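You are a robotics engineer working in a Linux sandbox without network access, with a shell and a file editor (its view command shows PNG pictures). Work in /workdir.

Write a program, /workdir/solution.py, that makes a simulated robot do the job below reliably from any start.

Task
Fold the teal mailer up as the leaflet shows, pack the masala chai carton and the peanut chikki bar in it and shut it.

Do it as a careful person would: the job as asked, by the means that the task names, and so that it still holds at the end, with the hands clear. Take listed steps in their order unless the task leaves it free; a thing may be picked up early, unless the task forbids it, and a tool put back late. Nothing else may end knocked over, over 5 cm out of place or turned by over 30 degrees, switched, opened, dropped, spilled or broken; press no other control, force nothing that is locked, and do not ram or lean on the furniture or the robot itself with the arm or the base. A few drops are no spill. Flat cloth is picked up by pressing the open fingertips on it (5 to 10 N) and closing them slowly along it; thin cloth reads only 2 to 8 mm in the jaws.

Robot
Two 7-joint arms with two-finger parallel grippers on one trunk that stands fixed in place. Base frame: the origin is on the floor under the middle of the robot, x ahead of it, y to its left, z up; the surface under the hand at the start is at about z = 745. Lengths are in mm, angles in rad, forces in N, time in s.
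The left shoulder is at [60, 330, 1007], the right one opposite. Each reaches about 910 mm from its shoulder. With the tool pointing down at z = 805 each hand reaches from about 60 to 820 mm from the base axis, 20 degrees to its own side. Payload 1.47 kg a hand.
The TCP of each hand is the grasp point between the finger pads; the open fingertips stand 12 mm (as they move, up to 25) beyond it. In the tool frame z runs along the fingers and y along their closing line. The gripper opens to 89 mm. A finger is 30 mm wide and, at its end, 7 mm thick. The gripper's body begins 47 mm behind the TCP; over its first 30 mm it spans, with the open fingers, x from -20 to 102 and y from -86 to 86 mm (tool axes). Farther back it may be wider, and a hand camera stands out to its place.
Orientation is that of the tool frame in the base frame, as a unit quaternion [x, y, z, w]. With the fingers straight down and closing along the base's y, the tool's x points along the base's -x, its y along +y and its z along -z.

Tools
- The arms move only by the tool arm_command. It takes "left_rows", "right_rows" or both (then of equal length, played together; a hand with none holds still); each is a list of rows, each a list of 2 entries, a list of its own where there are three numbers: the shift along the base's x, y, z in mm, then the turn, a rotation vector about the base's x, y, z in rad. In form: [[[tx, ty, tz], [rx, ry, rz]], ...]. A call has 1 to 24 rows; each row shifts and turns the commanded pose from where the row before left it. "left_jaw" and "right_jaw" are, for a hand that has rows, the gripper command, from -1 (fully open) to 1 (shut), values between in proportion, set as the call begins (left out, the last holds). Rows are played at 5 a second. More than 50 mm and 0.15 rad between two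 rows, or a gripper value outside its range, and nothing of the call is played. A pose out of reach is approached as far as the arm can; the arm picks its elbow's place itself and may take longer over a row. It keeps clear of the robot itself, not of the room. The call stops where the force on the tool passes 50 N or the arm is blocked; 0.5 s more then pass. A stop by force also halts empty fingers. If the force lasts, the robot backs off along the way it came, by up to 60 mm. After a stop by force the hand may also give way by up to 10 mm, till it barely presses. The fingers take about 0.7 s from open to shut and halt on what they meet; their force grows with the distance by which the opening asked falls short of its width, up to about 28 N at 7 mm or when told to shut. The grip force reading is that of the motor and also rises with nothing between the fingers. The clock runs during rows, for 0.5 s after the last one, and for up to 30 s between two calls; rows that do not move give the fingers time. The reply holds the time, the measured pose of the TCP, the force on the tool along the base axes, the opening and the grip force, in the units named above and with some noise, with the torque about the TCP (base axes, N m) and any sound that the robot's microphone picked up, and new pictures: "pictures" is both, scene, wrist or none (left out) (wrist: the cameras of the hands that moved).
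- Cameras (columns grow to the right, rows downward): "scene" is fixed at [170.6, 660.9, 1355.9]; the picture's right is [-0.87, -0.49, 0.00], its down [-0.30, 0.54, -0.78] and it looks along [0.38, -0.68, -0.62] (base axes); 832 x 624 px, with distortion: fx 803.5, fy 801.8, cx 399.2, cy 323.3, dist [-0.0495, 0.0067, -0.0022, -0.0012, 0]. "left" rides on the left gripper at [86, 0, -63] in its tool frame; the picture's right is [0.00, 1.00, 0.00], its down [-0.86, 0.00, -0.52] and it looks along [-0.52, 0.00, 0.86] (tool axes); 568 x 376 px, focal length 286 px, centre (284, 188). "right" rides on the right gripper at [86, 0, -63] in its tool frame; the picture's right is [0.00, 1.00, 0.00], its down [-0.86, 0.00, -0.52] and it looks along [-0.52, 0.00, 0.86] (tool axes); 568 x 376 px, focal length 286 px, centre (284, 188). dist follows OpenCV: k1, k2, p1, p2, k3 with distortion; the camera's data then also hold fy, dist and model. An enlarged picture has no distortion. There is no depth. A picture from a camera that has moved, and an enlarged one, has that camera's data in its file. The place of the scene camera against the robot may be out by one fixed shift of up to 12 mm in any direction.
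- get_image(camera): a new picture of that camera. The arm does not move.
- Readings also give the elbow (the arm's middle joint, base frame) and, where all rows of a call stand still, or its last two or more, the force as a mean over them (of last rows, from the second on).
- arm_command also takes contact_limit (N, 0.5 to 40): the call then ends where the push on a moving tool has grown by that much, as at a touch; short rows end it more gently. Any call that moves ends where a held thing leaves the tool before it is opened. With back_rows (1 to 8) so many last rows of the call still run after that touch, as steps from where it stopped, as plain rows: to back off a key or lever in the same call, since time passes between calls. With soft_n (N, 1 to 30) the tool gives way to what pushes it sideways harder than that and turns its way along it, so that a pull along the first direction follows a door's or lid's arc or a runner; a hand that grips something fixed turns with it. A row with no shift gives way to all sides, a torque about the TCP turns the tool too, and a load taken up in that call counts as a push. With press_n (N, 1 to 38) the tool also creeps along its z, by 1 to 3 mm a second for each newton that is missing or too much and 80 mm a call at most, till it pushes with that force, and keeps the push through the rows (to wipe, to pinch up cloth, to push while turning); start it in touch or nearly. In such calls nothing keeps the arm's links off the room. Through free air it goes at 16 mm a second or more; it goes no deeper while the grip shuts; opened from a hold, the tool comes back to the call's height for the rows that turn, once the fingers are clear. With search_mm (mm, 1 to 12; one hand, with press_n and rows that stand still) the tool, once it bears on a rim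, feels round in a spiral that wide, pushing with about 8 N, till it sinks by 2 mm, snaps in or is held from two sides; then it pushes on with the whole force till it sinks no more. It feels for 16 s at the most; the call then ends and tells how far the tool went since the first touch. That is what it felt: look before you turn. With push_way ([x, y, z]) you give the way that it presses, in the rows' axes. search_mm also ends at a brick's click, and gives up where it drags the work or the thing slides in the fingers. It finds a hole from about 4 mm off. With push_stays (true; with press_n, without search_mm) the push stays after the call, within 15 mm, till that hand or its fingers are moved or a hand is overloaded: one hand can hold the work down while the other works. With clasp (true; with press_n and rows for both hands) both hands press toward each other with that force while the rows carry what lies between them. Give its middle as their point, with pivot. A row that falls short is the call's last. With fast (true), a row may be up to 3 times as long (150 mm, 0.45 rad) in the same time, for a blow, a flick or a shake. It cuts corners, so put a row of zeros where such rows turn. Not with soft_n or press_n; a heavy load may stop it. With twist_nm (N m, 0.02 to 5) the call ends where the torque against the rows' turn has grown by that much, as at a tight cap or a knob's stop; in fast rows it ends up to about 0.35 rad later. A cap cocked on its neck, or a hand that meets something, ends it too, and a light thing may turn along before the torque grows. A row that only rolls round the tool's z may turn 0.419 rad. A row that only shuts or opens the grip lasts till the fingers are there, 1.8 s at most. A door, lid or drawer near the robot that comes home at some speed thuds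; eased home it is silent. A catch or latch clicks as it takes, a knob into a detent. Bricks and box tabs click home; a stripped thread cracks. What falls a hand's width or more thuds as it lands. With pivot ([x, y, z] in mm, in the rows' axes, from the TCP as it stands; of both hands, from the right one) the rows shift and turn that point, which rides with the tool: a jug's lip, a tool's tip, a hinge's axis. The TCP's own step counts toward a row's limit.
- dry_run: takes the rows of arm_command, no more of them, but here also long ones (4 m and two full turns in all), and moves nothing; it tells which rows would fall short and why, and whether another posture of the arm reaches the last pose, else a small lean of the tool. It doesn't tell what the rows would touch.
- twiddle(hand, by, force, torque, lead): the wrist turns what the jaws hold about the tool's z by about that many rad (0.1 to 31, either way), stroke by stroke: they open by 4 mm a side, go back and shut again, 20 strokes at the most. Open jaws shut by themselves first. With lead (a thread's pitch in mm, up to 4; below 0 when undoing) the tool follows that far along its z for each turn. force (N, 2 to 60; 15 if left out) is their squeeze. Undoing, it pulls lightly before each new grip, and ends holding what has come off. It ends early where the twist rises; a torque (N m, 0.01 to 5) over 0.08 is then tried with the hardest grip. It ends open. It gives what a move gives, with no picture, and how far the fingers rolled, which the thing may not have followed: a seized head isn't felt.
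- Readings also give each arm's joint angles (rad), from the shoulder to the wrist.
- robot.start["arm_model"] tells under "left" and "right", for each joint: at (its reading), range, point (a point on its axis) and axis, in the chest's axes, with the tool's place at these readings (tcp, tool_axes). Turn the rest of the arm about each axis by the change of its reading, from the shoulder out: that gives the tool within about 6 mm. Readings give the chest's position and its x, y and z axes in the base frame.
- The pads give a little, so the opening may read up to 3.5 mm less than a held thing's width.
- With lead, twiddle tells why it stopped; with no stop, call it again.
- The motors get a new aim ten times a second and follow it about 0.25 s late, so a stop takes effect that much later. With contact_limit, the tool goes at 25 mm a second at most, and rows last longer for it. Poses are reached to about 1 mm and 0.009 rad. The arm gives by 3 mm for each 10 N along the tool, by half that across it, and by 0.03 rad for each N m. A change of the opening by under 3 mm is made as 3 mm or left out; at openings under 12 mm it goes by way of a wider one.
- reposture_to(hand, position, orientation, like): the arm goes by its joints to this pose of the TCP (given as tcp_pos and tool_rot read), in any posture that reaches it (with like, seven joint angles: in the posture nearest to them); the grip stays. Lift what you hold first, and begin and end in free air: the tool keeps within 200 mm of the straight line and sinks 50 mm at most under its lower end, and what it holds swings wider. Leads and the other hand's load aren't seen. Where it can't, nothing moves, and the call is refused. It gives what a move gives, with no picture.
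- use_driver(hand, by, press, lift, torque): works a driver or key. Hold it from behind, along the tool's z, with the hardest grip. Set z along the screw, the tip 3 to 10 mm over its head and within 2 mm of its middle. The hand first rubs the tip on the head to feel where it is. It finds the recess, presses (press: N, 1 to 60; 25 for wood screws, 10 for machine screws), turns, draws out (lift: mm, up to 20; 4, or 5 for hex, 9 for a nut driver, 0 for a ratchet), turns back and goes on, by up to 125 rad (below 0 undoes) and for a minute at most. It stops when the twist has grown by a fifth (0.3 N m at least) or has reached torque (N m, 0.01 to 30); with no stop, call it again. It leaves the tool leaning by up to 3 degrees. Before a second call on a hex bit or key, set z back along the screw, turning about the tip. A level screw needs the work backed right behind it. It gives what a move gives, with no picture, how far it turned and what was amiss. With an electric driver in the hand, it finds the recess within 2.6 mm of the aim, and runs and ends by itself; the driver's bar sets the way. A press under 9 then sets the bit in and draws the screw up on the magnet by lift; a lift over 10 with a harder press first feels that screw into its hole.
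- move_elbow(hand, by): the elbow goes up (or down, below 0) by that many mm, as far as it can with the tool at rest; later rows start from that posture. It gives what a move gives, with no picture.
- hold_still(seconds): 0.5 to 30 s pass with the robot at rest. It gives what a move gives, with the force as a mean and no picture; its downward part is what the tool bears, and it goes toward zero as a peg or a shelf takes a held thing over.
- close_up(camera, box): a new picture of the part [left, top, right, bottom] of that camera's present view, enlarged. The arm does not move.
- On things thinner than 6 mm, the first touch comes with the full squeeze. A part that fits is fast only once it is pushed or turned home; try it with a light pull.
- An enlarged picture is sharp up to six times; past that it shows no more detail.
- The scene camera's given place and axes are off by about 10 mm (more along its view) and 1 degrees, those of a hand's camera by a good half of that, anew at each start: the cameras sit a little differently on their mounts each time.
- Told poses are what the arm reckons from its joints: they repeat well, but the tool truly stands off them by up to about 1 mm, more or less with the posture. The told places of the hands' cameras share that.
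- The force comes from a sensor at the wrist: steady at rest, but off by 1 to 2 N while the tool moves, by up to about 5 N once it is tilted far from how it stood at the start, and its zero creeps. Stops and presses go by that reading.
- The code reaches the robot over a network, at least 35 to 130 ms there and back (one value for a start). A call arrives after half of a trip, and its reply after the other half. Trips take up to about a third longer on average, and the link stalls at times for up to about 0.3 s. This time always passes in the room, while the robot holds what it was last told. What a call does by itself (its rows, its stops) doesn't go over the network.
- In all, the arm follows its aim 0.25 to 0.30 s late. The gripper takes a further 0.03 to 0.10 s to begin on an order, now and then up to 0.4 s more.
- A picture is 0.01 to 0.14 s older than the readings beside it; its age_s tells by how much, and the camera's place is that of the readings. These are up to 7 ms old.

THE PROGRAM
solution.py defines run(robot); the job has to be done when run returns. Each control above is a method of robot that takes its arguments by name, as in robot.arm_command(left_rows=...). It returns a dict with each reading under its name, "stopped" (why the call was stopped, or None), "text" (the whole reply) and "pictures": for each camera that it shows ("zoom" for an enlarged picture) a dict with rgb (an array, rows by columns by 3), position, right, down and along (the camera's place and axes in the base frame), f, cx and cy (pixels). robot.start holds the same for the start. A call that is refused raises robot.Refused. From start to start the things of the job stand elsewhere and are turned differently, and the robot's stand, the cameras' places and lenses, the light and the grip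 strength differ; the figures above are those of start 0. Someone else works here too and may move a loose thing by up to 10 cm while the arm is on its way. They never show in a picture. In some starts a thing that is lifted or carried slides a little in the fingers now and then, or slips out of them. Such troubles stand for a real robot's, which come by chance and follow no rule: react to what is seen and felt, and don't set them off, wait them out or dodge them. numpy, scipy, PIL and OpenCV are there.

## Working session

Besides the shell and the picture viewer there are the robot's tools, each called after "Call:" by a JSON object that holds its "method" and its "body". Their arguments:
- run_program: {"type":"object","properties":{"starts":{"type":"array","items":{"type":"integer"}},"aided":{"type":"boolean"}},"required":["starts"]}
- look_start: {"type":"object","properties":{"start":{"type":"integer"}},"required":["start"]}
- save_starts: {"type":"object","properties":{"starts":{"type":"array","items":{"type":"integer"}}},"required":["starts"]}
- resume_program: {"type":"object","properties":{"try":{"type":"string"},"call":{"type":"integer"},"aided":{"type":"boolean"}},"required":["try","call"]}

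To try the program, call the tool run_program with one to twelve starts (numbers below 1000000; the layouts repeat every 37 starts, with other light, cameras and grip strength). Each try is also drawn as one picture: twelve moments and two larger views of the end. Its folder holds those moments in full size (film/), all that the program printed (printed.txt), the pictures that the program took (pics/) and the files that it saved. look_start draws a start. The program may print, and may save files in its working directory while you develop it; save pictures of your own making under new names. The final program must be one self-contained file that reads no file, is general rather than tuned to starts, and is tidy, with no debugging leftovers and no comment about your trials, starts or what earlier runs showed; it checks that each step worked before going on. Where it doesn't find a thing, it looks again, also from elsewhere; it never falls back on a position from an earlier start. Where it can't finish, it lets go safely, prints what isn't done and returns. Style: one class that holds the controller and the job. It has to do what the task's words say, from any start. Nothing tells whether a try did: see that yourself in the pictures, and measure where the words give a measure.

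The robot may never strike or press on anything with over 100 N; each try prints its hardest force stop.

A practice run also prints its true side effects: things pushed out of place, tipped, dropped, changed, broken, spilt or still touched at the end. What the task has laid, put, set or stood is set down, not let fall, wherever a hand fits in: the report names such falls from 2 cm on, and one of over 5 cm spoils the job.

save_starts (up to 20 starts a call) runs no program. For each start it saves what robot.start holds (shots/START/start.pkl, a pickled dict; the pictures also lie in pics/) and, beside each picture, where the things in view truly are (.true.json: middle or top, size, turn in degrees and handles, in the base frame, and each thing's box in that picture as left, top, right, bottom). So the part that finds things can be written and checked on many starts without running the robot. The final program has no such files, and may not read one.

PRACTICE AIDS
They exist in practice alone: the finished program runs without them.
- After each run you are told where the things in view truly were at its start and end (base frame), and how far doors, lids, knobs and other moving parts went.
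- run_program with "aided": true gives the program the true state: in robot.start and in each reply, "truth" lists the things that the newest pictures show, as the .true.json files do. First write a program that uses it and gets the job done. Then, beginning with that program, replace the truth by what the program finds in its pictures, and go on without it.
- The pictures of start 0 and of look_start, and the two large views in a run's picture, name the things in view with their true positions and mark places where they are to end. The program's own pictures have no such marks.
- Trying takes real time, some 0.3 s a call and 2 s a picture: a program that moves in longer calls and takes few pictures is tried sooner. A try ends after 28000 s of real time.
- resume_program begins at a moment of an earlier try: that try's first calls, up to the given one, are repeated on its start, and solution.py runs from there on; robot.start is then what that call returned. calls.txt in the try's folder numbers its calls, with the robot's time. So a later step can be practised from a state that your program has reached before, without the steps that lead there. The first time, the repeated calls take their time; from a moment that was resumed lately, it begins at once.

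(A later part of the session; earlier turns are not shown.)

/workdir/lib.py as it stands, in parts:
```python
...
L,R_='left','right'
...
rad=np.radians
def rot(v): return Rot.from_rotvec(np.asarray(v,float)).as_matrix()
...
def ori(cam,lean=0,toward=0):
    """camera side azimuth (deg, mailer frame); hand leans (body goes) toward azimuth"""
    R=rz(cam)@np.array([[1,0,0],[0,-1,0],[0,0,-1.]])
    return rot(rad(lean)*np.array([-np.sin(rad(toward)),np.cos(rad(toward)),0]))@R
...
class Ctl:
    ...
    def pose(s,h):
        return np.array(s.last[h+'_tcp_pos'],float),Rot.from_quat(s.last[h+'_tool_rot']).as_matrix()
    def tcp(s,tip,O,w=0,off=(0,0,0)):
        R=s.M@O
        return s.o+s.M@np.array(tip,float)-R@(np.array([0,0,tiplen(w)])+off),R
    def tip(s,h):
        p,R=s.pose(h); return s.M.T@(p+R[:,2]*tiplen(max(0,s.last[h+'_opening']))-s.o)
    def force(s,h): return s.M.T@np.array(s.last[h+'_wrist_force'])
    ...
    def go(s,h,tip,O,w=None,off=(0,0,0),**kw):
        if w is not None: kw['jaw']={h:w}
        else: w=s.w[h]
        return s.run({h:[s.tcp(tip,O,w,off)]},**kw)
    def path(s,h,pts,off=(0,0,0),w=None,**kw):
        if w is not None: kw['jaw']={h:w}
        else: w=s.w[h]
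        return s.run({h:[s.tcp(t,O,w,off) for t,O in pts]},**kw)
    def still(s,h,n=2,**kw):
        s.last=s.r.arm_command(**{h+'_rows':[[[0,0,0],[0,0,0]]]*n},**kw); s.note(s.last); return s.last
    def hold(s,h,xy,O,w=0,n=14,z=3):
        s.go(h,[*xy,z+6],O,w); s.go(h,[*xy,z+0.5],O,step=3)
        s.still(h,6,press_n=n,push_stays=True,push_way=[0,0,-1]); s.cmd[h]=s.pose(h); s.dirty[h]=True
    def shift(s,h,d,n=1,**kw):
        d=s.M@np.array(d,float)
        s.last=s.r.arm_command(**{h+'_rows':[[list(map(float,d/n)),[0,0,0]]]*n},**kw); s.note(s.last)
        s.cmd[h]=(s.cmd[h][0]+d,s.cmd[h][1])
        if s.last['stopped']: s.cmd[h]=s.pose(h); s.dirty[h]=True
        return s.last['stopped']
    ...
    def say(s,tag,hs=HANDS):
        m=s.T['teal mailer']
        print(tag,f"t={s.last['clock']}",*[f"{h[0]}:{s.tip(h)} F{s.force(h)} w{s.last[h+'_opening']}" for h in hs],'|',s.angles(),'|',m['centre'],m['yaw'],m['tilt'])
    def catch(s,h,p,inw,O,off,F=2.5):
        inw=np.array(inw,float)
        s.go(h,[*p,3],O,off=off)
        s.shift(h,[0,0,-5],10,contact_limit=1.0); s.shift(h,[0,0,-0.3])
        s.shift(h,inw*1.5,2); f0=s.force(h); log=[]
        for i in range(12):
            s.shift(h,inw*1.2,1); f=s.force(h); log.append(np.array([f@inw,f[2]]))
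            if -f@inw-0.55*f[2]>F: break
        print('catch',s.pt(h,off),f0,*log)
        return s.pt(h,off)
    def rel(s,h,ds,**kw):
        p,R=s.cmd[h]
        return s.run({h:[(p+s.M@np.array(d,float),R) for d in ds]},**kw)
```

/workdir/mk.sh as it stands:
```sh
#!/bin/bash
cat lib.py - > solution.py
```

Call:
{"method": "resume_program", "body": {"try": "007_start0", "call": 4, "aided": true}}

```text
start 0: the program ran to its end; ended at 24 s after 13 calls; force stops 0; side effects: gift box is still touched; picture: runs/010_start0/film.png
truly, at the start (base frame, mm): teal mailer middle [467.0, 63.0, 746.0], turned -104.0 degrees; masala chai carton middle [522.0, 356.0, 755.0], turned -132.0 degrees; teal mailer inside top [471.0, 62.0, 748.0], turned -104.0 degrees; peanut chikki bar middle [559.0, -212.0, 753.0], turned -103.0 degrees; teal mailer right wall top middle [427.0, -91.0, 746.0], turned to 0.0 degrees (shut 90.0, open 0.0); teal mailer right inner wall middle [418.0, -124.0, 746.0], turned to 0.0 degrees (shut 90.0, open 0.0); teal mailer right outer wall middle [436.0, -58.0, 746.0], turned to -0.0 degrees (shut 90.0, open 0.0); teal mailer right back ear middle [522.0, -69.0, 746.0], turned to 0.0 degrees (shut 90.0, open 0.0); teal mailer left front ear middle [412.0, 196.0, 746.0], turned to -0.0 degrees (shut 90.0, open 0.0); teal mailer right front ear middle [354.0, -26.0, 746.0], turned to -0.0 degrees (shut 90.0, open 0.0); teal mailer left wall top middle [507.0, 218.0, 746.0], turned to 0.0 degrees (shut 90.0, open 0.0); teal mailer left outer wall middle [498.0, 185.0, 746.0], turned to -0.0 degrees (shut 90.0, open 0.0); teal mailer left inner wall middle [515.0, 251.0, 746.0], turned to 0.0 degrees (shut 90.0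, open 0.0); teal mailer right lid wing middle [610.0, -82.0, 746.0], turned to 0.0 degrees (shut 90.0, open 0.0); teal mailer front wall middle [382.0, 85.0, 746.0], turned to 0.0 degrees (shut 90.0, open 0.0); teal mailer back wall middle [552.0, 41.0, 746.0], turned to -0.0 degrees (shut 90.0, open 0.0)
truly, at the end (base frame, mm): teal mailer middle [470.0, 62.0, 746.0], turned -104.0 degrees; masala chai carton middle [522.0, 356.0, 755.0], turned -132.0 degrees; teal mailer inside top [474.0, 61.0, 748.0], turned -104.0 degrees; peanut chikki bar middle [559.0, -212.0, 753.0], turned -103.0 degrees; teal mailer left outer wall middle [500.0, 183.0, 747.0], turned to 0.0 degrees (shut 90.0, open 0.0); teal mailer front wall middle [385.0, 83.0, 747.0], turned to 0.8 degrees (shut 90.0, open 0.0); teal mailer back wall middle [555.0, 41.0, 746.0], turned to 0.0 degrees (shut 90.0, open 0.0); teal mailer left back ear middle [582.0, 153.0, 747.0], turned to 0.0 degrees (shut 90.0, open 0.0); teal mailer right front ear middle [358.0, -29.0, 747.0], turned to 0.0 degrees (shut 90.0, open 0.0); teal mailer left wall top middle [508.0, 217.0, 747.0], turned to -0.0 degrees (shut 90.0, open 0.0); teal mailer left front ear middle [413.0, 195.0, 747.0], turned to 0.0 degrees (shut 90.0, open 0.0); teal mailer left inner wall middle [517.0, 251.0, 747.0], turned to -0.0 degrees (shut 90.0, open 0.0); teal mailer lid middle [639.0, 20.0, 746.0], turned to 0.0 degrees (shut 90.0, open 0.0); teal mailer left lid wing middle [665.0, 122.0, 747.0], turned to 0.0 degrees (shut 90.0, open 0.0); teal mailer right outer wall middle [440.0, -59.0, 747.0], turned to 0.0 degrees (shut 90.0, open 0.0); teal mailer right back ear middle [526.0, -70.0, 747.0], turned to 0.0 degrees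 (shut 90.0, open 0.0)
truly, parts that move: teal mailer right wall top turns from 90 (shut) to 0 (open) degrees: 0 at the start, 0 to 0 on the way, 0 at the end; teal mailer right inner wall turns from 90 (shut) to 0 (open) degrees: 0 at the start, 0 to 0 on the way, 0 at the end; teal mailer right outer wall turns from 90 (shut) to 0 (open) degrees: -0 at the start, -0 to -0 on the way, 0 at the end; teal mailer right back ear turns from 90 (shut) to 0 (open) degrees: 0 at the start, 0 to 0 on the way, 0 at the end; teal mailer left front ear turns from 90 (shut) to 0 (open) degrees: -0 at the start, -0 to -0 on the way, 0 at the end; teal mailer right front ear turns from 90 (shut) to 0 (open) degrees: -0 at the start, -0 to -0 on the way, 0 at the end; teal mailer left wall top turns from 90 (shut) to 0 (open) degrees: 0 at the start, 0 to 0 on the way, -0 at the end; teal mailer left outer wall turns from 90 (shut) to 0 (open) degrees: -0 at the start, -0 to -0 on the way, 0 at the end
catch [  39.9 -116.    -0.2] [-0.1  0.1  0.3] [0.4 0.3] [-1.2  2. ] [-1.5  0.5] [-2.5  0.7] [-3.1  0.6]
4 t=20.4 r:[  40.8 -122.     3.7] F[ 0.6 -2.  -0.8] w0.0 | F=3 | [470.0, 62.0, 746.0] -104.0 0
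32 t=22.4 r:[  39.9 -112.4   33.1] F[-0.1 -0.2  0.1] w0.0 | F=1 | [470.0, 62.0, 746.0] -104.0 0
rel t=23.6 r:[  39.9 -132.6   30.9] F[-0.2  0.   0.2] w0.0 | F=1 | [470.0, 62.0, 746.0] -104.0 0
```

```bash
cd /workdir && ./mk.sh <<'EOF'
def run(robot):
    c=Ctl(robot)
    OL=rot([0,0,0])@ori(180,25,180)
    O=ori(-90,3,90); off=np.array((-15,0,0))
    O=ori(0,3,90); off=np.array((0,-7,0))
    OL=ori(0,25,180)
    c.run({L:[c.tcp([-10,0,160],ori(-45,12,180),60)],R_:[c.tcp([130,-150,200],ori(-45),0)]},jaw={L:60,R_:0},pictures='scene')
    OL=ori(-90,20,90)
    c.run({L:[c.tcp([-10,35,40],OL,60)],R_:[c.tcp([25,-122,15],O,0,off)]})
    c.hold(L,[-10,35],OL,60,n=28,z=6); c.say('hold')
    q=c.catch(R_,[25,-121],[0,1,0],O,off,F=3.5)
    def pt(a,r): return np.array([25,-56.5-r*np.cos(rad(a))-1.5*np.sin(rad(a)),1.5+r*np.sin(rad(a))-1.5*np.cos(rad(a))])
    c.rel(R_,[pt(a,62)-pt(0,62) for a in [1,2,4,6,8,10]],press_n=5,push_way=list(c.M@[0,1,0])); c.say('10',[R_])
    c.rel(R_,[pt(a,61)-pt(10,62) for a in range(13,35,3)]); c.say('32',[R_])
    c.go(R_,[25,-125,31],O,off=off,step=8); c.say('rel',[R_])
    if c.T['teal mailer front wall']['now']<5: return
    O=ori(0,20,-90)
    c.path(R_,[([25,-125,6],O),([25,-116,6],O)]+[(pt(a,56),O) for a in range(10,61,10)],off=off,step=15); c.say('60',[R_])
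    c.go(R_,[25,-120,25],O,off=off,step=15); c.say('rel',[R_])
    for A in (90,105,120):
        c.path(R_,[([25,-105,35],O),(pt(A-10,52),O),(pt(A,52),O),(pt(A,52),O),(pt(A,52),O)],off=off,step=12); c.say(f'{A}',[R_])
        c.go(R_,pt(A-40,52),O,off=off,step=12); c.say('rel',[R_])
    c.go(R_,[25,-105,100],O,off=off,pictures='scene'); c.say('up',[R_])
    print(time.time()-c.t0)
    # side
    O=ori(-90,3,180); off=np.array((0,7,0))
    c.path(R_,[([230,0,100],O),([230,0,15],O)],off=off)
    q=c.catch(R_,[227,0],[-1,0,0],O,off); r0=130
    def pt(a): return np.array([93.4+r0*np.cos(rad(a))+1.5*np.sin(rad(a)),0,r0*np.sin(rad(a))-max(0,a-30)*0.2])
    a0=0
    for A in (3,15,30,45,60,75,90):
        c.rel(R_,[pt(a)-pt(a0) for a in np.linspace(a0,A,4)[1:]]); c.say(f'side {A}',[R_]); a0=A
    c.go(R_,[160,0,100],O,off=off,step=15,pictures='scene'); c.say('rel')
    print(time.time()-c.t0)
EOF
```

```text
(no output)
```

Call:
{"method": "run_program", "body": {"starts": [0], "aided": true}}

```text
start 0: the program ran to its end; ended at 25 s after 19 calls; force stops 1, the hardest at 50 N; side effects: gift box is still touched; picture: runs/011_start0/film.png
truly, at the start (base frame, mm): teal mailer middle [467.0, 63.0, 746.0], turned -104.0 degrees; masala chai carton middle [522.0, 356.0, 755.0], turned -132.0 degrees; teal mailer inside top [471.0, 62.0, 748.0], turned -104.0 degrees; peanut chikki bar middle [559.0, -212.0, 753.0], turned -103.0 degrees; teal mailer right wall top middle [427.0, -91.0, 746.0], turned to 0.0 degrees (shut 90.0, open 0.0); teal mailer right inner wall middle [418.0, -124.0, 746.0], turned to 0.0 degrees (shut 90.0, open 0.0); teal mailer right outer wall middle [436.0, -58.0, 746.0], turned to -0.0 degrees (shut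 90.0, open 0.0); teal mailer right back ear middle [522.0, -69.0, 746.0], turned to 0.0 degrees (shut 90.0, open 0.0); teal mailer left front ear middle [412.0, 196.0, 746.0], turned to -0.0 degrees (shut 90.0, open 0.0); teal mailer right front ear middle [354.0, -26.0, 746.0], turned to -0.0 degrees (shut 90.0, open 0.0); teal mailer left wall top middle [507.0, 218.0, 746.0], turned to 0.0 degrees (shut 90.0, open 0.0); teal mailer left outer wall middle [498.0, 185.0, 746.0], turned to -0.0 degrees (shut 90.0, open 0.0); teal mailer left inner wall middle [515.0, 251.0, 746.0], turned to 0.0 degrees (shut 90.0, open 0.0); teal mailer right lid wing middle [610.0, -82.0, 746.0], turned to 0.0 degrees (shut 90.0, open 0.0); teal mailer front wall middle [382.0, 85.0, 746.0], turned to 0.0 degrees (shut 90.0, open 0.0); teal mailer back wall middle [552.0, 41.0, 746.0], turned to -0.0 degrees (shut 90.0, open 0.0)
truly, at the end (base frame, mm): teal mailer middle [475.0, 60.0, 747.0], turned -104.0 degrees; masala chai carton middle [522.0, 356.0, 755.0], turned -132.0 degrees; teal mailer inside top [478.0, 59.0, 748.0], turned -104.0 degrees; peanut chikki bar middle [559.0, -212.0, 753.0], turned -103.0 degrees; teal mailer back wall middle [560.0, 39.0, 747.0], turned to -0.0 degrees (shut 90.0, open 0.0); teal mailer front wall middle [389.0, 81.0, 747.0], turned to -0.0 degrees (shut 90.0, open 0.0); teal mailer right front ear middle [363.0, -30.0, 747.0], turned to 1.4 degrees (shut 90.0, open 0.0); teal mailer left back ear middle [586.0, 151.0, 747.0], turned to 0.1 degrees (shut 90.0, open 0.0); teal mailer left outer wall middle [505.0, 182.0, 747.0], turned to 0.0 degrees (shut 90.0, open 0.0); teal mailer right back ear middle [531.0, -72.0, 747.0],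 turned to 0.0 degrees (shut 90.0, open 0.0); teal mailer lid middle [644.0, 18.0, 747.0], turned to 0.1 degrees (shut 90.0, open 0.0); teal mailer right outer wall middle [445.0, -61.0, 747.0], turned to 0.0 degrees (shut 90.0, open 0.0); teal mailer left front ear middle [418.0, 193.0, 747.0], turned to 1.4 degrees (shut 90.0, open 0.0); teal mailer left wall top middle [513.0, 215.0, 747.0], turned to -0.1 degrees (shut 90.0, open 0.0); teal mailer left lid wing middle [670.0, 120.0, 747.0], turned to 0.0 degrees (shut 90.0, open 0.0); teal mailer right wall top middle [436.0, -95.0, 747.0], turned to -0.1 degrees (shut 90.0, open 0.0)
truly, parts that move: teal mailer right wall top turns from 90 (shut) to 0 (open) degrees: 0 at the start, -0.1 to 0 on the way, -0.1 at the end; teal mailer right inner wall turns from 90 (shut) to 0 (open) degrees: 0 at the start, 0 to 0 on the way, 0 at the end; teal mailer right outer wall turns from 90 (shut) to 0 (open) degrees: -0 at the start, -0 to 1.4 on the way, 0 at the end; teal mailer right back ear turns from 90 (shut) to 0 (open) degrees: 0 at the start, 0 to 0 on the way, 0 at the end; teal mailer left front ear turns from 90 (shut) to 0 (open) degrees: -0 at the start, -0 to 1.4 on the way, 1.4 at the end; teal mailer right front ear turns from 90 (shut) to 0 (open) degrees: -0 at the start, -0 to 1.4 on the way, 1.4 at the end; teal mailer left wall top turns from 90 (shut) to 0 (open) degrees: 0 at the start, -0.1 to 0 on the way, -0.1 at the end; teal mailer left outer wall turns from 90 (shut) to 0 (open) degrees: -0 at the start, -0 to 1.5 on the way, 0 at the end
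hold t=10.0 l:[-8.7 38.   7.5] F[ -1.6 -10.5  28.5] w62.4 r:[  25.  -129.5   15.2] F[0.  0.  0.4] w0.0 |  | [469.0, 62.0, 747.0] -104.0 0
catch [  25.3 -114.5   -0.2] [ 0.  -1.   2.1] [-1.3  2.4] [-1.5  2.5] [-1.5  3. ] [-2.4  2.6] [-2.9  2.9] [-4.2  2.5] [-5.3  3.1]
10 t=22.2 r:[  26.  -119.3    8.6] F[ 1.4 -4.  -1.1] w0.0 | B=1 F=4 | [472.0, 61.0, 748.0] -104.0 1
32 t=24.4 r:[  25.9 -112.6   33.3] F[  1.5 -10.    0.3] w0.0 | B=7 F=11 lO=2 rO=1 | [475.0, 60.0, 753.0] -104.0 7
   ! ['stops so far: 1, the hardest at 50 N', 'stopped in row 3 (left hand): the force on the tool passed its limit at 50 N (the readings are from after the stop); the commanded pose is now the measured one']
rel t=25.4 r:[  25.9 -113.7   32.9] F[-0.1 -0.4 -0.1] w0.0 | lfe=1 rfe=1 | [475.0, 60.0, 747.0] -104.0 0
```

```bash
cd /workdir && python3 - <<'EOF'
s=open('lib.py').read()
i=s.index("    def hold("); j=s.index("    def shift(")
s=s[:i]+"""    def hold(s,h,xy,O,w=0,n=20,off=(0,0,0)):
        s.go(h,[*xy,8],O,w,off=off)
        s.shift(h,[0,0,-9],6,contact_limit=3)
        log=[]
        for i in range(5):
            f=s.force(h); e=np.array([0,0,n])-f; log.append(f)
            if i and np.abs(e).max()<2.0: break
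            s.shift(h,-e*[0.3,0.3,0.3]*(1 if i else 0.7),2)
        print('hold',s.pt(h,off),*log)
"""+s[j:]
open('lib.py','w').write(s)
EOF
./mk.sh <<'EOF'
def run(robot):
    c=Ctl(robot)
    O=ori(0,3,90); off=np.array((0,-7,0))
    c.run({L:[c.tcp([-10,0,160],ori(-90,12,180),0)],R_:[c.tcp([130,-150,200],ori(-45),0)]},jaw={L:0,R_:0},pictures='scene')
    OL=ori(-90,30,180)
    c.run({L:[c.tcp([15,0,40],OL,0,(0,7,0))],R_:[c.tcp([28,-124,15],O,0,off)]})
    c.hold(L,[15,0],OL,0,n=22,off=(0,7,0)); c.say('hold')
    q=c.catch(R_,[28,-122],[0,1,0],O,off,F=3)
    def pt(a,r): return np.array([28,-56.5-r*np.cos(rad(a))-1.5*np.sin(rad(a)),1.5+r*np.sin(rad(a))-1.5*np.cos(rad(a))])
    c.rel(R_,[pt(a,62)-pt(0,62) for a in [1,2,4,6,8,10]],press_n=5,push_way=list(c.M@[0,1,0])); c.say('10')
    c.rel(R_,[pt(a,61.5)-pt(10,62) for a in range(13,35,3)]); c.say('32')
    c.go(R_,[28,-125,31],O,off=off,step=8); c.say('rel',[R_])
    if c.T['teal mailer front wall']['now']<5: return
    O=ori(0,25,-90)
    c.path(R_,[([28,-125,8],O),([28,-116,8],O)]+[(pt(a,56),O) for a in range(10,61,10)],off=off,step=15); c.say('60',[R_])
    c.go(R_,[28,-120,25],O,off=off,step=15); c.say('rel',[R_])
    for A in (90,105,120):
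        c.path(R_,[([28,-105,35],O),(pt(A-10,52),O),(pt(A,52),O),(pt(A,52),O),(pt(A,52),O)],off=off,step=12); c.say(f'{A}',[R_])
        c.go(R_,pt(A-40,52),O,off=off,step=12); c.say('rel',[R_])
    c.go(R_,[28,-105,100],O,off=off,pictures='scene'); c.say('up',[R_])
    print(time.time()-c.t0)
    # side
    O=ori(-90,3,180); off=np.array((0,7,0))
    c.path(R_,[([230,0,100],O),([230,0,15],O)],off=off)
    q=c.catch(R_,[227,0],[-1,0,0],O,off); r0=130
    def pt(a): return np.array([93.4+r0*np.cos(rad(a))+1.5*np.sin(rad(a)),0,r0*np.sin(rad(a))-max(0,a-30)*0.2])
    a0=0
    for A in (3,15,30,45,60,75,90):
        c.rel(R_,[pt(a)-pt(a0) for a in np.linspace(a0,A,4)[1:]]); c.say(f'side {A}',[R_]); a0=A
    c.go(R_,[160,0,100],O,off=off,step=15,pictures='scene'); c.say('rel')
    print(time.time()-c.t0)
EOF
```

```text
(no output)
```

Call:
{"method": "run_program", "body": {"starts": [0], "aided": true}}

```text
start 0: the program ran to its end; ended at 32 s after 26 calls; force stops 0; side effects: gift box is still touched; picture: runs/012_start0/film.png
truly, at the start (base frame, mm): teal mailer middle [467.0, 63.0, 746.0], turned -104.0 degrees; masala chai carton middle [522.0, 356.0, 755.0], turned -132.0 degrees; teal mailer inside top [471.0, 62.0, 748.0], turned -104.0 degrees; peanut chikki bar middle [559.0, -212.0, 753.0], turned -103.0 degrees; teal mailer right wall top middle [427.0, -91.0, 746.0], turned to 0.0 degrees (shut 90.0, open 0.0); teal mailer right inner wall middle [418.0, -124.0, 746.0], turned to 0.0 degrees (shut 90.0, open 0.0); teal mailer right outer wall middle [436.0, -58.0, 746.0], turned to -0.0 degrees (shut 90.0, open 0.0); teal mailer right back ear middle [522.0, -69.0, 746.0], turned to 0.0 degrees (shut 90.0, open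 0.0); teal mailer left front ear middle [412.0, 196.0, 746.0], turned to -0.0 degrees (shut 90.0, open 0.0); teal mailer right front ear middle [354.0, -26.0, 746.0], turned to -0.0 degrees (shut 90.0, open 0.0); teal mailer left wall top middle [507.0, 218.0, 746.0], turned to 0.0 degrees (shut 90.0, open 0.0); teal mailer left outer wall middle [498.0, 185.0, 746.0], turned to -0.0 degrees (shut 90.0, open 0.0); teal mailer left inner wall middle [515.0, 251.0, 746.0], turned to 0.0 degrees (shut 90.0, open 0.0); teal mailer right lid wing middle [610.0, -82.0, 746.0], turned to 0.0 degrees (shut 90.0, open 0.0); teal mailer front wall middle [382.0, 85.0, 746.0], turned to 0.0 degrees (shut 90.0, open 0.0); teal mailer back wall middle [552.0, 41.0, 746.0], turned to -0.0 degrees (shut 90.0, open 0.0)
truly, at the end (base frame, mm): teal mailer middle [468.0, 63.0, 746.0], turned -104.0 degrees; masala chai carton middle [522.0, 356.0, 755.0], turned -132.0 degrees; teal mailer inside top [472.0, 62.0, 748.0], turned -104.0 degrees; peanut chikki bar middle [559.0, -212.0, 753.0], turned -103.0 degrees; teal mailer front wall middle [383.0, 85.0, 747.0], turned to 0.0 degrees (shut 90.0, open 0.0); teal mailer back wall middle [554.0, 41.0, 746.0], turned to -0.0 degrees (shut 90.0, open 0.0); teal mailer right front ear middle [356.0, -26.0, 747.0], turned to 0.0 degrees (shut 90.0, open 0.0); teal mailer right outer wall middle [437.0, -58.0, 747.0], turned to 0.0 degrees (shut 90.0, open 0.0); teal mailer left outer wall middle [499.0, 184.0, 747.0], turned to 0.0 degrees (shut 90.0, open 0.0); teal mailer right back ear middle [524.0, -70.0, 747.0], turned to 0.0 degrees (shut 90.0, open 0.0); teal mailer right wall top middle [429.0, -92.0, 747.0], turned to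 -0.0 degrees (shut 90.0, open 0.0); teal mailer left back ear middle [581.0, 153.0, 747.0], turned to 0.0 degrees (shut 90.0, open 0.0); teal mailer left front ear middle [413.0, 196.0, 747.0], turned to 0.0 degrees (shut 90.0, open 0.0); teal mailer left wall top middle [508.0, 218.0, 747.0], turned to -0.0 degrees (shut 90.0, open 0.0); teal mailer lid middle [637.0, 20.0, 746.0], turned to 0.0 degrees (shut 90.0, open 0.0); teal mailer right inner wall middle [420.0, -125.0, 747.0], turned to -0.0 degrees (shut 90.0, open 0.0)
truly, parts that move: teal mailer right wall top turns from 90 (shut) to 0 (open) degrees: 0 at the start, 0 to 0 on the way, -0 at the end; teal mailer right inner wall turns from 90 (shut) to 0 (open) degrees: 0 at the start, 0 to 0 on the way, -0 at the end; teal mailer right outer wall turns from 90 (shut) to 0 (open) degrees: -0 at the start, -0 to -0 on the way, 0 at the end; teal mailer right back ear turns from 90 (shut) to 0 (open) degrees: 0 at the start, 0 to 0 on the way, 0 at the end; teal mailer left front ear turns from 90 (shut) to 0 (open) degrees: -0 at the start, -0 to -0 on the way, 0 at the end; teal mailer right front ear turns from 90 (shut) to 0 (open) degrees: -0 at the start, -0 to -0 on the way, 0 at the end; teal mailer left wall top turns from 90 (shut) to 0 (open) degrees: 0 at the start, 0 to 0 on the way, -0 at the end; teal mailer left outer wall turns from 90 (shut) to 0 (open) degrees: -0 at the start, -0 to -0 on the way, 0 at the end
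hold [16.   0.1 -0.3] [0.5 0.2 1.2] [-1.3 -2.3  9. ] [-1.5 -3.9 15.6] [-1.6 -3.  19.3] [-0.  -1.6 18.6]
hold t=14.1 l:[22.1  0.1  3.2] F[-0.6 -2.2 20.8] w0.0 r:[  28.1 -130.9   15.4] F[-0.1  0.2  0.3] w0.0 |  | [467.0, 64.0, 746.0] -104.0 0
catch [  26.8 -111.1    2.8] [-0.3 -1.   0.8] [-2.3  2. ] [-3.   2.7] [-2.9  2.7] [-3.5  5.5] [-3.8  6.8] [-5.1  7. ] [-4.9  6.5] [-5.9  6.4] [-6.4  6.1] [-7.   6.1]
10 t=28.6 l:[21.7  0.7  4.2] F[-0.1  1.6  4. ] w0.0 r:[  27.8 -111.5   10.5] F[-0.2  0.   0.4] w0.0 |  | [468.0, 63.0, 746.0] -104.0 0
32 t=30.7 l:[21.7  0.7  4.2] F[-0.1  1.7  3.7] w0.0 r:[  28.2 -101.5   34.5] F[-0.1  0.4  0.4] w0.0 |  | [468.0, 63.0, 746.0] -104.0 0
rel t=32.1 r:[  28.3 -132.5   31.9] F[0.  0.4 0.3] w0.0 |  | [468.0, 63.0, 746.0] -104.0 0
```

```bash
cd /workdir && ./mk.sh <<'EOF'
def run(robot):
    c=Ctl(robot)
    c.run({L:[c.tcp([-200,0,300],ori(-90),0)],R_:[c.tcp([150,230,60],ori(-90),0)]},jaw={L:0,R_:0},pictures='wrist')
    robot.close_up(camera='right',box=[244,205,324,258])
    def touch(tag,xy,O,z0):
        c.go(R_,[*xy,z0+4],O)
        c.still(R_,7,press_n=3,push_way=[0,0,-1]); c.still(R_,3,press_n=3,push_way=[0,0,-1])
        print(tag,c.tip(R_),c.force(R_)); c.shift(R_,[0,0,8]); c.cmd[R_]=c.pose(R_)
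    xy=[190,120]
    for a in (0,10,20,35,50,-20,-35):
        touch(f'side {a}',xy,ori(-90,a,0),7*abs(np.sin(rad(a))))
    for a in (10,25,40,-10,-25):
        touch(f'fwd {a}',xy,ori(-90,a,90),15*abs(np.sin(rad(a))))
    c.go(R_,[190,120,20],ori(-90))
    touch('table',[160,90],ori(-90),3)
    touch('card',[125,80],ori(-90),3)
    touch('card20',[125,80],ori(-90,20,0),6)
    print(time.time()-c.t0)
EOF
```

```text
(no output)
```

Call:
{"method": "run_program", "body": {"starts": [0], "aided": true}}

```text
start 0: the program ran to its end; ended at 83 s after 63 calls; force stops 0; side effects: none; picture: runs/013_start0/film.png
truly, at the start (base frame, mm): teal mailer middle [467.0, 63.0, 746.0], turned -104.0 degrees; masala chai carton middle [522.0, 356.0, 755.0], turned -132.0 degrees; teal mailer inside top [471.0, 62.0, 748.0], turned -104.0 degrees; peanut chikki bar middle [559.0, -212.0, 753.0], turned -103.0 degrees; teal mailer right wall top middle [427.0, -91.0, 746.0], turned to 0.0 degrees (shut 90.0, open 0.0); teal mailer right inner wall middle [418.0, -124.0, 746.0], turned to 0.0 degrees (shut 90.0, open 0.0); teal mailer right outer wall middle [436.0, -58.0, 746.0], turned to -0.0 degrees (shut 90.0, open 0.0); teal mailer right back ear middle [522.0, -69.0, 746.0], turned to 0.0 degrees (shut 90.0, open 0.0); teal mailer left front ear middle [412.0, 196.0, 746.0], turned to -0.0 degrees (shut 90.0, open 0.0); teal mailer right front ear middle [354.0, -26.0, 746.0], turned to -0.0 degrees (shut 90.0, open 0.0); teal mailer left wall top middle [507.0, 218.0, 746.0], turned to 0.0 degrees (shut 90.0, open 0.0); teal mailer left outer wall middle [498.0, 185.0, 746.0], turned to -0.0 degrees (shut 90.0, open 0.0); teal mailer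 left inner wall middle [515.0, 251.0, 746.0], turned to 0.0 degrees (shut 90.0, open 0.0); teal mailer right lid wing middle [610.0, -82.0, 746.0], turned to 0.0 degrees (shut 90.0, open 0.0); teal mailer front wall middle [382.0, 85.0, 746.0], turned to 0.0 degrees (shut 90.0, open 0.0); teal mailer back wall middle [552.0, 41.0, 746.0], turned to -0.0 degrees (shut 90.0, open 0.0)
truly, at the end (base frame, mm): teal mailer middle [467.0, 64.0, 747.0], turned -104.0 degrees; masala chai carton middle [522.0, 356.0, 755.0], turned -132.0 degrees; teal mailer inside top [471.0, 63.0, 748.0], turned -104.0 degrees; peanut chikki bar middle [559.0, -210.0, 753.0], turned -103.0 degrees; teal mailer right back ear middle [522.0, -69.0, 746.0], turned to -0.0 degrees (shut 90.0, open 0.0); teal mailer right outer wall middle [436.0, -58.0, 747.0], turned to 0.0 degrees (shut 90.0, open 0.0); teal mailer right wall top middle [427.0, -91.0, 747.0], turned to -0.0 degrees (shut 90.0, open 0.0); teal mailer right lid wing middle [610.0, -82.0, 747.0], turned to 0.0 degrees (shut 90.0, open 0.0); teal mailer right inner wall middle [419.0, -124.0, 747.0], turned to -0.0 degrees (shut 90.0, open 0.0); teal mailer back wall middle [552.0, 42.0, 747.0], turned to -0.0 degrees (shut 90.0, open 0.0); teal mailer lid middle [636.0, 20.0, 746.0], turned to 0.0 degrees (shut 90.0, open 0.0); teal mailer right front ear middle [354.0, -26.0, 747.0], turned to 0.0 degrees (shut 90.0, open 0.0); teal mailer front wall middle [382.0, 85.0, 746.0], turned to 0.0 degrees (shut 90.0, open 0.0); teal mailer tuck flap middle [716.0, 0.0, 746.0], turned to -0.0 degrees (shut 90.0, open 0.0); teal mailer left back ear middle [579.0, 153.0, 747.0], turned to 0.0 degrees (shut 90.0, open 0.0);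 teal mailer left lid wing middle [662.0, 122.0, 747.0], turned to 0.0 degrees (shut 90.0, open 0.0)
truly, parts that move: teal mailer right wall top turns from 90 (shut) to 0 (open) degrees: 0 at the start, 0 to 0 on the way, -0 at the end; teal mailer right inner wall turns from 90 (shut) to 0 (open) degrees: 0 at the start, 0 to 0 on the way, -0 at the end; teal mailer right outer wall turns from 90 (shut) to 0 (open) degrees: -0 at the start, -0 to -0 on the way, 0 at the end; teal mailer right back ear turns from 90 (shut) to 0 (open) degrees: 0 at the start, 0 to 0 on the way, -0 at the end; teal mailer left front ear turns from 90 (shut) to 0 (open) degrees: -0 at the start, -0 to -0 on the way, -0 at the end; teal mailer right front ear turns from 90 (shut) to 0 (open) degrees: -0 at the start, -0 to -0 on the way, 0 at the end; teal mailer left wall top turns from 90 (shut) to 0 (open) degrees: 0 at the start, 0 to 0 on the way, 0 at the end; teal mailer left outer wall turns from 90 (shut) to 0 (open) degrees: -0 at the start, -0 to -0 on the way, -0 at the end
side 0 [190.2 120.8   0. ] [ 0.6 -0.9  2.7]
side 10 [190.5 120.7   0.7] [ 0.6 -0.8  3. ]
side 20 [188.  120.2   1.1] [-1.   0.9  2.8]
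side 35 [190.5 119.    2.7] [ 0.7 -0.4  3. ]
side 50 [189.8 120.7  13. ] [ 0.6 -0.3  2.9]
side -20 [190.  120.3   1.5] [ 0.5 -0.9  3.7]
side -35 [190.  120.3   2.5] [ 0.4 -0.5  3. ]
fwd 10 [190.3 119.9   2.5] [ 0.7 -0.8  3.3]
fwd 25 [189.1 120.2   6.2] [ 0.8 -0.8  2.9]
fwd 40 [189.9 119.4   9.4] [ 0.7 -0.8  3.3]
fwd -10 [189.5 120.    2.6] [ 0.9 -0.8  3.2]
fwd -25 [189.5 120.6   6.2] [ 0.8 -1.   3.4]
table [160.1  90.8   0. ] [ 1.  -1.2  2.8]
card [125.   80.6   2.7] [ 0.6 -1.1  2.9]
card20 [125.4  80.3   4. ] [ 0.4 -0.5  3.1]
175.08682703971863
```

```bash
cd /workdir && python3 - <<'EOF'
s=open('lib.py').read()
i=s.index("    def hold("); j=s.index("    def shift(")
s=s[:i]+"""    def way(s,h):
        r=s.pose(h)[0]-[60,330 if h==L else -330,0]; r[2]=0
        v=-0.35*r/np.linalg.norm(r)-[0,0,1]
        return list(map(float,v/np.linalg.norm(v)))
    def hold(s,h,xy,O,w=0,n=20,off=(0,0,0)):
        s.go(h,[*xy,6],O,w,off=off)
        s.still(h,8,press_n=n,push_stays=True,push_way=s.way(h)); s.cmd[h]=s.pose(h); s.dirty[h]=True
        print('hold',s.pt(h,off),s.force(h))
"""+s[j:]
i=s.index("    def catch("); j=s.index("    def rel(")
s=s[:i]+"""    def catch(s,h,p,inw,O,off,F=4):
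        inw=np.array(inw,float)
        s.go(h,[*p,2],O,off=off)
        s.still(h,5,press_n=1.5,push_way=[0,0,-1]); print('table',s.pt(h,off),s.force(h))
        s.still(h,6,press_n=F,push_way=list(s.M@inw)); print('edge',s.pt(h,off),s.force(h))
        s.cmd[h]=s.pose(h)
        return s.pt(h,off)
"""+s[j:]
open('lib.py','w').write(s)
EOF
./mk.sh <<'EOF'
def run(robot):
    c=Ctl(robot)
    O=ori(-90); off=np.array((-15,0,0)); W=40
    c.run({L:[c.tcp([-10,0,160],ori(-90,12,180),0)],R_:[c.tcp([60,-150,150],ori(-90),0)]},jaw={L:0,R_:W},pictures='scene')
    OL=ori(-90,30,150)
    c.run({L:[c.tcp([0,10,40],OL,0,(0,4,0))],R_:[c.tcp([0,-124,15],O,W,off)]})
    c.hold(L,[0,10],OL,0,n=22,off=(-15,4,0)); c.say('hold')
    q=c.catch(R_,[0,-122],[0,1,0],O,off,F=4)
    def pt(a,r): return np.array([0,-56.5-r*np.cos(rad(a))-1.5*np.sin(rad(a)),1.5+r*np.sin(rad(a))-1.5*np.cos(rad(a))])
    c.rel(R_,[pt(a,62)-pt(0,62) for a in [1,2,4,6,8,10]],press_n=4,push_way=list(c.M@[0,1,0])); c.say('10')
    c.rel(R_,[pt(a,61.5)-pt(10,62) for a in range(13,35,3)]); c.say('32')
    c.go(R_,[0,-125,31],O,off=off,step=8); c.say('rel',[R_])
    if c.T['teal mailer front wall']['now']<5: return
    O=ori(-90,25,-90)
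    c.path(R_,[([0,-125,16],O),([0,-112,16],O)]+[(pt(a,56),O) for a in range(20,61,10)],off=off,step=15); c.say('60',[R_])
    c.go(R_,[0,-120,25],O,off=off,step=15); c.say('rel',[R_])
    for A in (90,105,120):
        c.path(R_,[([0,-105,35],O),(pt(A-10,52),O),(pt(A,52),O),(pt(A,52),O),(pt(A,52),O)],off=off,step=12); c.say(f'{A}',[R_])
        c.go(R_,pt(A-40,52),O,off=off,step=12); c.say('rel',[R_])
    c.go(R_,[40,-105,100],O,off=off,pictures='scene'); c.say('up',[R_])
    print(time.time()-c.t0)
    # side
    O=ori(-180); off=np.array((15,0,0))
    c.path(R_,[([230,0,100],O),([230,0,15],O)],off=off,w=0)
    q=c.catch(R_,[226,0],[-1,0,0],O,off); r0=130
    def pt(a): return np.array([93.4+r0*np.cos(rad(a))+1.5*np.sin(rad(a)),0,r0*np.sin(rad(a))-max(0,a-30)*0.2])
    a0=0
    for A in (3,15,30,45,60):
        c.rel(R_,[pt(a)-pt(a0) for a in np.linspace(a0,A,4)[1:]]); c.say(f'side {A}',[R_]); a0=A
    c.go(R_,[200,0,100],O,off=off,step=15,pictures='scene'); c.say('rel')
    print(time.time()-c.t0)
EOF
```

```text
(no output)
```

Call:
{"method": "run_program", "body": {"starts": [0], "aided": true}}

```text
start 0: the program ran to its end; ended at 17 s after 10 calls; force stops 0; side effects: gift box is still touched; picture: runs/014_start0/film.png
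truly, at the start (base frame, mm): teal mailer middle [467.0, 63.0, 746.0], turned -104.0 degrees; masala chai carton middle [522.0, 356.0, 755.0], turned -132.0 degrees; teal mailer inside top [471.0, 62.0, 748.0], turned -104.0 degrees; peanut chikki bar middle [559.0, -212.0, 753.0], turned -103.0 degrees; teal mailer right wall top middle [427.0, -91.0, 746.0], turned to 0.0 degrees (shut 90.0, open 0.0); teal mailer right inner wall middle [418.0, -124.0, 746.0], turned to 0.0 degrees (shut 90.0, open 0.0); teal mailer right outer wall middle [436.0, -58.0, 746.0], turned to -0.0 degrees (shut 90.0, open 0.0); teal mailer right back ear middle [522.0, -69.0, 746.0], turned to 0.0 degrees (shut 90.0, open 0.0); teal mailer left front ear middle [412.0, 196.0, 746.0], turned to -0.0 degrees (shut 90.0, open 0.0); teal mailer right front ear middle [354.0, -26.0, 746.0], turned to -0.0 degrees (shut 90.0, open 0.0); teal mailer left wall top middle [507.0, 218.0, 746.0], turned to 0.0 degrees (shut 90.0, open 0.0); teal mailer left outer wall middle [498.0, 185.0, 746.0], turned to -0.0 degrees (shut 90.0, open 0.0); teal mailer left inner wall middle [515.0, 251.0, 746.0], turned to 0.0 degrees (shut 90.0, open 0.0); teal mailer right lid wing middle [610.0, -82.0, 746.0], turned to 0.0 degrees (shut 90.0, open 0.0); teal mailer front wall middle [382.0, 85.0, 746.0], turned to 0.0 degrees (shut 90.0, open 0.0); teal mailer back wall middle [552.0, 41.0, 746.0], turned to -0.0 degrees (shut 90.0, open 0.0)
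truly, at the end (base frame, mm): teal mailer middle [467.0, 63.0, 746.0], turned -104.0 degrees; masala chai carton middle [522.0, 356.0, 755.0], turned -132.0 degrees; teal mailer inside top [471.0, 62.0, 748.0], turned -104.0 degrees; peanut chikki bar middle [559.0, -212.0, 753.0], turned -103.0 degrees; teal mailer front wall middle [382.0, 85.0, 746.0], turned to 0.0 degrees (shut 90.0, open 0.0); teal mailer back wall middle [552.0, 41.0, 747.0], turned to 0.0 degrees (shut 90.0, open 0.0); teal mailer left outer wall middle [498.0, 185.0, 746.0], turned to 0.0 degrees (shut 90.0, open 0.0); teal mailer right outer wall middle [436.0, -58.0, 747.0], turned to 0.0 degrees (shut 90.0, open 0.0); teal mailer right front ear middle [354.0, -26.0, 747.0], turned to 0.0 degrees (shut 90.0, open 0.0); teal mailer left front ear middle [412.0, 196.0, 746.0], turned to 0.0 degrees (shut 90.0, open 0.0); teal mailer left back ear middle [579.0, 153.0, 747.0], turned to 0.0 degrees (shut 90.0, open 0.0); teal mailer right back ear middle [522.0, -69.0, 747.0], turned to 0.0 degrees (shut 90.0, open 0.0); teal mailer left wall top middle [507.0, 218.0, 746.0], turned to -0.0 degrees (shut 90.0, open 0.0); teal mailer right wall top middle [427.0, -91.0, 747.0], turned to -0.0 degrees (shut 90.0, open 0.0); teal mailer lid middle [636.0, 20.0, 747.0], turned to -0.0 degrees (shut 90.0, open 0.0); teal mailer left inner wall middle [515.0, 251.0, 746.0], turned to -0.0 degrees (shut 90.0, open 0.0)
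truly, parts that move: teal mailer right wall top turns from 90 (shut) to 0 (open) degrees: 0 at the start, 0 to 0 on the way, -0 at the end; teal mailer right inner wall turns from 90 (shut) to 0 (open) degrees: 0 at the start, 0 to 0 on the way, 0 at the end; teal mailer right outer wall turns from 90 (shut) to 0 (open) degrees: -0 at the start, -0 to -0 on the way, 0 at the end; teal mailer right back ear turns from 90 (shut) to 0 (open) degrees: 0 at the start, 0 to 0 on the way, 0 at the end; teal mailer left front ear turns from 90 (shut) to 0 (open) degrees: -0 at the start, -0 to -0 on the way, 0 at the end; teal mailer right front ear turns from 90 (shut) to 0 (open) degrees: -0 at the start, -0 to -0 on the way, 0 at the end; teal mailer left wall top turns from 90 (shut) to 0 (open) degrees: 0 at the start, 0 to 0 on the way, -0 at the end; teal mailer left outer wall turns from 90 (shut) to 0 (open) degrees: -0 at the start, -0 to -0 on the way, 0 at the end
hold [-0.1  8.3  1. ] [-0.4 -2.1 23.7]
hold t=7.3 l:[ 2.6 -6.   6.3] F[-0.4 -2.1 23.7] w0.0 r:[   0.3 -139.2   15.5] F[ 0.1 -0.1  0.1] w40.0 |  | [467.0, 63.0, 746.0] -104.0 0
table [  -0.5 -122.5    0.2] [0.8 0.3 1.5]
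edge [   0.1 -119.8    0.2] [ 0.2 -4.2  0.9]
10 t=13.2 l:[ 2.5 -5.9  6.3] F[-0.5 -2.2 24. ] w0.0 r:[   0.7 -134.5    9.5] F[-0.5 -3.4 -1.6] w39.6 | F=8 | [467.0, 63.0, 746.0] -104.0 0
32 t=15.4 l:[ 2.5 -5.9  6.3] F[-0.5 -2.  23.8] w0.0 r:[   0.2 -122.1   34.2] F[-0.1  0.5  0. ] w40.0 |  | [467.0, 63.0, 746.0] -104.0 0
rel t=16.7 r:[   0.1 -139.9   30.8] F[-0.1  0.2  0.2] w40.0 |  | [467.0, 63.0, 746.0] -104.0 0
```

```bash
cd /workdir && ./mk.sh <<'EOF'
def run(robot):
    c=Ctl(robot)
    O=ori(-90); off=np.array((-15,0,0)); W=40; c.w[R_]=W
    c.still(R_); c.say('still')
    c.shift(R_,[0,-4,0]); c.cmd[R_]=c.pose(R_)
    def pt(a,r): return np.array([0,-56.5-r*np.cos(rad(a))-1.5*np.sin(rad(a)),1.5+r*np.sin(rad(a))-1.5*np.cos(rad(a))])
    c.path(R_,[(pt(0,63),O),(pt(0,61),O),(pt(0,59),O),(pt(0,59),O)],off=off); c.say('pre')
    a0=0
    for A in (6,12,18,24,32,45,60):
        c.path(R_,[(pt(a,59),O) for a in np.linspace(a0,A,4)[1:]],off=off); c.say(f'{A}',[R_]); a0=A
    c.go(R_,[0,-120,40],O,off=off,step=8); c.say('rel',[R_])
    if c.T['teal mailer front wall']['now']<5: return
    O=ori(-90,25,-90)
    for A in (90,105,120):
        c.path(R_,[([0,-115,30],O),(pt(A-30,52),O),(pt(A-10,52),O),(pt(A,52),O),(pt(A,52),O),(pt(A,52),O)],off=off,step=12); c.say(f'{A}',[R_])
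        c.go(R_,pt(A-50,52),O,off=off,step=12); c.say('rel',[R_])
    c.go(R_,[40,-105,100],O,off=off,pictures='scene'); c.say('up',[R_])
    print(time.time()-c.t0)
    # side
    O=ori(-180); off=np.array((15,0,0))
    c.path(R_,[([230,0,100],O),([230,0,15],O)],off=off,w=0)
    q=c.catch(R_,[226,0],[-1,0,0],O,off); r0=q[0]-93.4-3
    c.shift(R_,[4,0,0]); c.cmd[R_]=c.pose(R_)
    def pt(a): return np.array([93.4+r0*np.cos(rad(a))+1.5*np.sin(rad(a)),0,r0*np.sin(rad(a))-max(0,a-30)*0.2])
    c.go(R_,pt(0),O,off=off,step=2)
    a0=0
    for A in (3,8,15,30,45,60):
        c.path(R_,[(pt(a),O) for a in np.linspace(a0,A,4)[1:]],off=off); c.say(f'side {A}',[R_]); a0=A
    c.go(R_,[220,0,100],O,off=off,step=15,pictures='scene'); c.say('rel')
    print(time.time()-c.t0)
EOF
cat runs/014_start0/calls.txt
```

```text
1 2.4 s arm_command
2 4.3 s arm_command
3 5.1 s arm_command
4 7.3 s arm_command
5 8.1 s arm_command
6 9.7 s arm_command
7 11.4 s arm_command
8 13.2 s arm_command
9 15.4 s arm_command
10 16.7 s arm_command
```

Call:
{"method": "resume_program", "body": {"try": "014_start0", "call": 7, "aided": true}}

```text
start 0: the program ran to its end; ended at 24 s after 11 calls; force stops 0; side effects: gift box is still touched; picture: runs/015_start0/film.png
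truly, at the start (base frame, mm): teal mailer middle [467.0, 63.0, 746.0], turned -104.0 degrees; masala chai carton middle [522.0, 356.0, 755.0], turned -132.0 degrees; teal mailer inside top [471.0, 62.0, 748.0], turned -104.0 degrees; peanut chikki bar middle [559.0, -212.0, 753.0], turned -103.0 degrees; teal mailer right wall top middle [427.0, -91.0, 746.0], turned to 0.0 degrees (shut 90.0, open 0.0); teal mailer right inner wall middle [418.0, -124.0, 746.0], turned to 0.0 degrees (shut 90.0, open 0.0); teal mailer right outer wall middle [436.0, -58.0, 746.0], turned to -0.0 degrees (shut 90.0, open 0.0); teal mailer right back ear middle [522.0, -69.0, 746.0], turned to 0.0 degrees (shut 90.0, open 0.0); teal mailer left front ear middle [412.0, 196.0, 746.0], turned to -0.0 degrees (shut 90.0, open 0.0); teal mailer right front ear middle [354.0, -26.0, 746.0], turned to -0.0 degrees (shut 90.0, open 0.0); teal mailer left wall top middle [507.0, 218.0, 746.0], turned to 0.0 degrees (shut 90.0, open 0.0); teal mailer left outer wall middle [498.0, 185.0, 746.0], turned to -0.0 degrees (shut 90.0, open 0.0); teal mailer left inner wall middle [515.0, 251.0, 746.0], turned to 0.0 degrees (shut 90.0, open 0.0); teal mailer right lid wing middle [610.0, -82.0, 746.0], turned to 0.0 degrees (shut 90.0, open 0.0); teal mailer front wall middle [382.0, 85.0, 746.0], turned to 0.0 degrees (shut 90.0, open 0.0); teal mailer back wall middle [552.0, 41.0, 746.0], turned to -0.0 degrees (shut 90.0, open 0.0)
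truly, at the end (base frame, mm): teal mailer middle [467.0, 63.0, 746.0], turned -104.0 degrees; masala chai carton middle [522.0, 356.0, 755.0], turned -132.0 degrees; teal mailer inside top [471.0, 62.0, 748.0], turned -104.0 degrees; peanut chikki bar middle [559.0, -212.0, 753.0], turned -103.0 degrees; teal mailer front wall middle [382.0, 85.0, 747.0], turned to 0.0 degrees (shut 90.0, open 0.0); teal mailer back wall middle [553.0, 42.0, 746.0], turned to -0.0 degrees (shut 90.0, open 0.0); teal mailer left outer wall middle [498.0, 185.0, 747.0], turned to 0.0 degrees (shut 90.0, open 0.0); teal mailer right outer wall middle [437.0, -58.0, 747.0], turned to 0.0 degrees (shut 90.0, open 0.0); teal mailer right front ear middle [355.0, -27.0, 747.0], turned to -0.0 degrees (shut 90.0, open 0.0); teal mailer left front ear middle [412.0, 196.0, 747.0], turned to -0.0 degrees (shut 90.0, open 0.0); teal mailer left back ear middle [580.0, 153.0, 747.0], turned to 0.0 degrees (shut 90.0, open 0.0); teal mailer right back ear middle [523.0, -69.0, 747.0], turned to 0.0 degrees (shut 90.0, open 0.0); teal mailer left wall top middle [507.0, 218.0, 747.0], turned to -0.0 degrees (shut 90.0, open 0.0); teal mailer right wall top middle [428.0, -92.0, 747.0], turned to -0.0 degrees (shut 90.0, open 0.0); teal mailer lid middle [637.0, 20.0, 747.0], turned to 0.0 degrees (shut 90.0, open 0.0); teal mailer left inner wall middle [515.0, 252.0, 747.0], turned to -0.0 degrees (shut 90.0, open 0.0)
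truly, parts that move: teal mailer right wall top turns from 90 (shut) to 0 (open) degrees: 0 at the start, 0 to 0 on the way, -0 at the end; teal mailer right inner wall turns from 90 (shut) to 0 (open) degrees: 0 at the start, 0 to 0 on the way, 0 at the end; teal mailer right outer wall turns from 90 (shut) to 0 (open) degrees: -0 at the start, -0 to -0 on the way, 0 at the end; teal mailer right back ear turns from 90 (shut) to 0 (open) degrees: 0 at the start, 0 to 0 on the way, 0 at the end; teal mailer left front ear turns from 90 (shut) to 0 (open) degrees: -0 at the start, -0 to -0 on the way, -0 at the end; teal mailer right front ear turns from 90 (shut) to 0 (open) degrees: -0 at the start, -0 to -0 on the way, -0 at the end; teal mailer left wall top turns from 90 (shut) to 0 (open) degrees: 0 at the start, 0 to 0 on the way, -0 at the end; teal mailer left outer wall turns from 90 (shut) to 0 (open) degrees: -0 at the start, -0 to -0 on the way, 0 at the end
still t=12.4 l:[ 2.4 -5.9  6.2] F[-0.5 -1.9 23.6] w0.0 r:[   0.1 -134.9    0. ] F[ 0.1 -4.2  1. ] w40.0 |  | [467.0, 63.0, 746.0] -104.0 0
pre t=14.6 l:[ 2.4 -5.9  6.2] F[-0.4 -1.7 23.4] w0.0 r:[  -0.5 -134.8    0. ] F[ 1.6 -6.   3.2] w40.0 |  | [467.0, 63.0, 746.0] -104.0 0
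6 t=15.8 r:[  -0.1 -134.     4.8] F[-0.8 -5.  -0.9] w39.6 | F=4 | [467.0, 63.0, 746.0] -104.0 0
12 t=17.0 r:[   0.3 -133.2   10.5] F[-0.5 -5.  -1.8] w39.6 | F=9 | [467.0, 63.0, 746.0] -104.0 0
18 t=18.1 r:[  -0.3 -128.2   17.9] F[-0.1  0.3  0.2] w40.0 |  | [467.0, 63.0, 746.0] -104.0 0
24 t=19.3 r:[   0.4 -125.5   24.2] F[-0.1  0.1  0.2] w40.0 |  | [467.0, 63.0, 746.0] -104.0 0
32 t=20.5 r:[   0.3 -122.3   31.3] F[-0.1  0.2 -0.2] w40.0 |  | [467.0, 63.0, 746.0] -104.0 0
45 t=21.7 r:[   0.  -114.3   42.1] F[0.4 0.2 0.1] w40.0 |  | [467.0, 63.0, 746.0] -104.0 0
60 t=22.9 r:[   0.7 -102.9   51.4] F[ 0.3 -2.1 -0.3] w40.0 |  | [467.0, 63.0, 746.0] -104.0 0
rel t=24.5 r:[  -0.4 -134.2   39.9] F[0.  0.4 0.3] w40.0 |  | [467.0, 63.0, 746.0] -104.0 0
```

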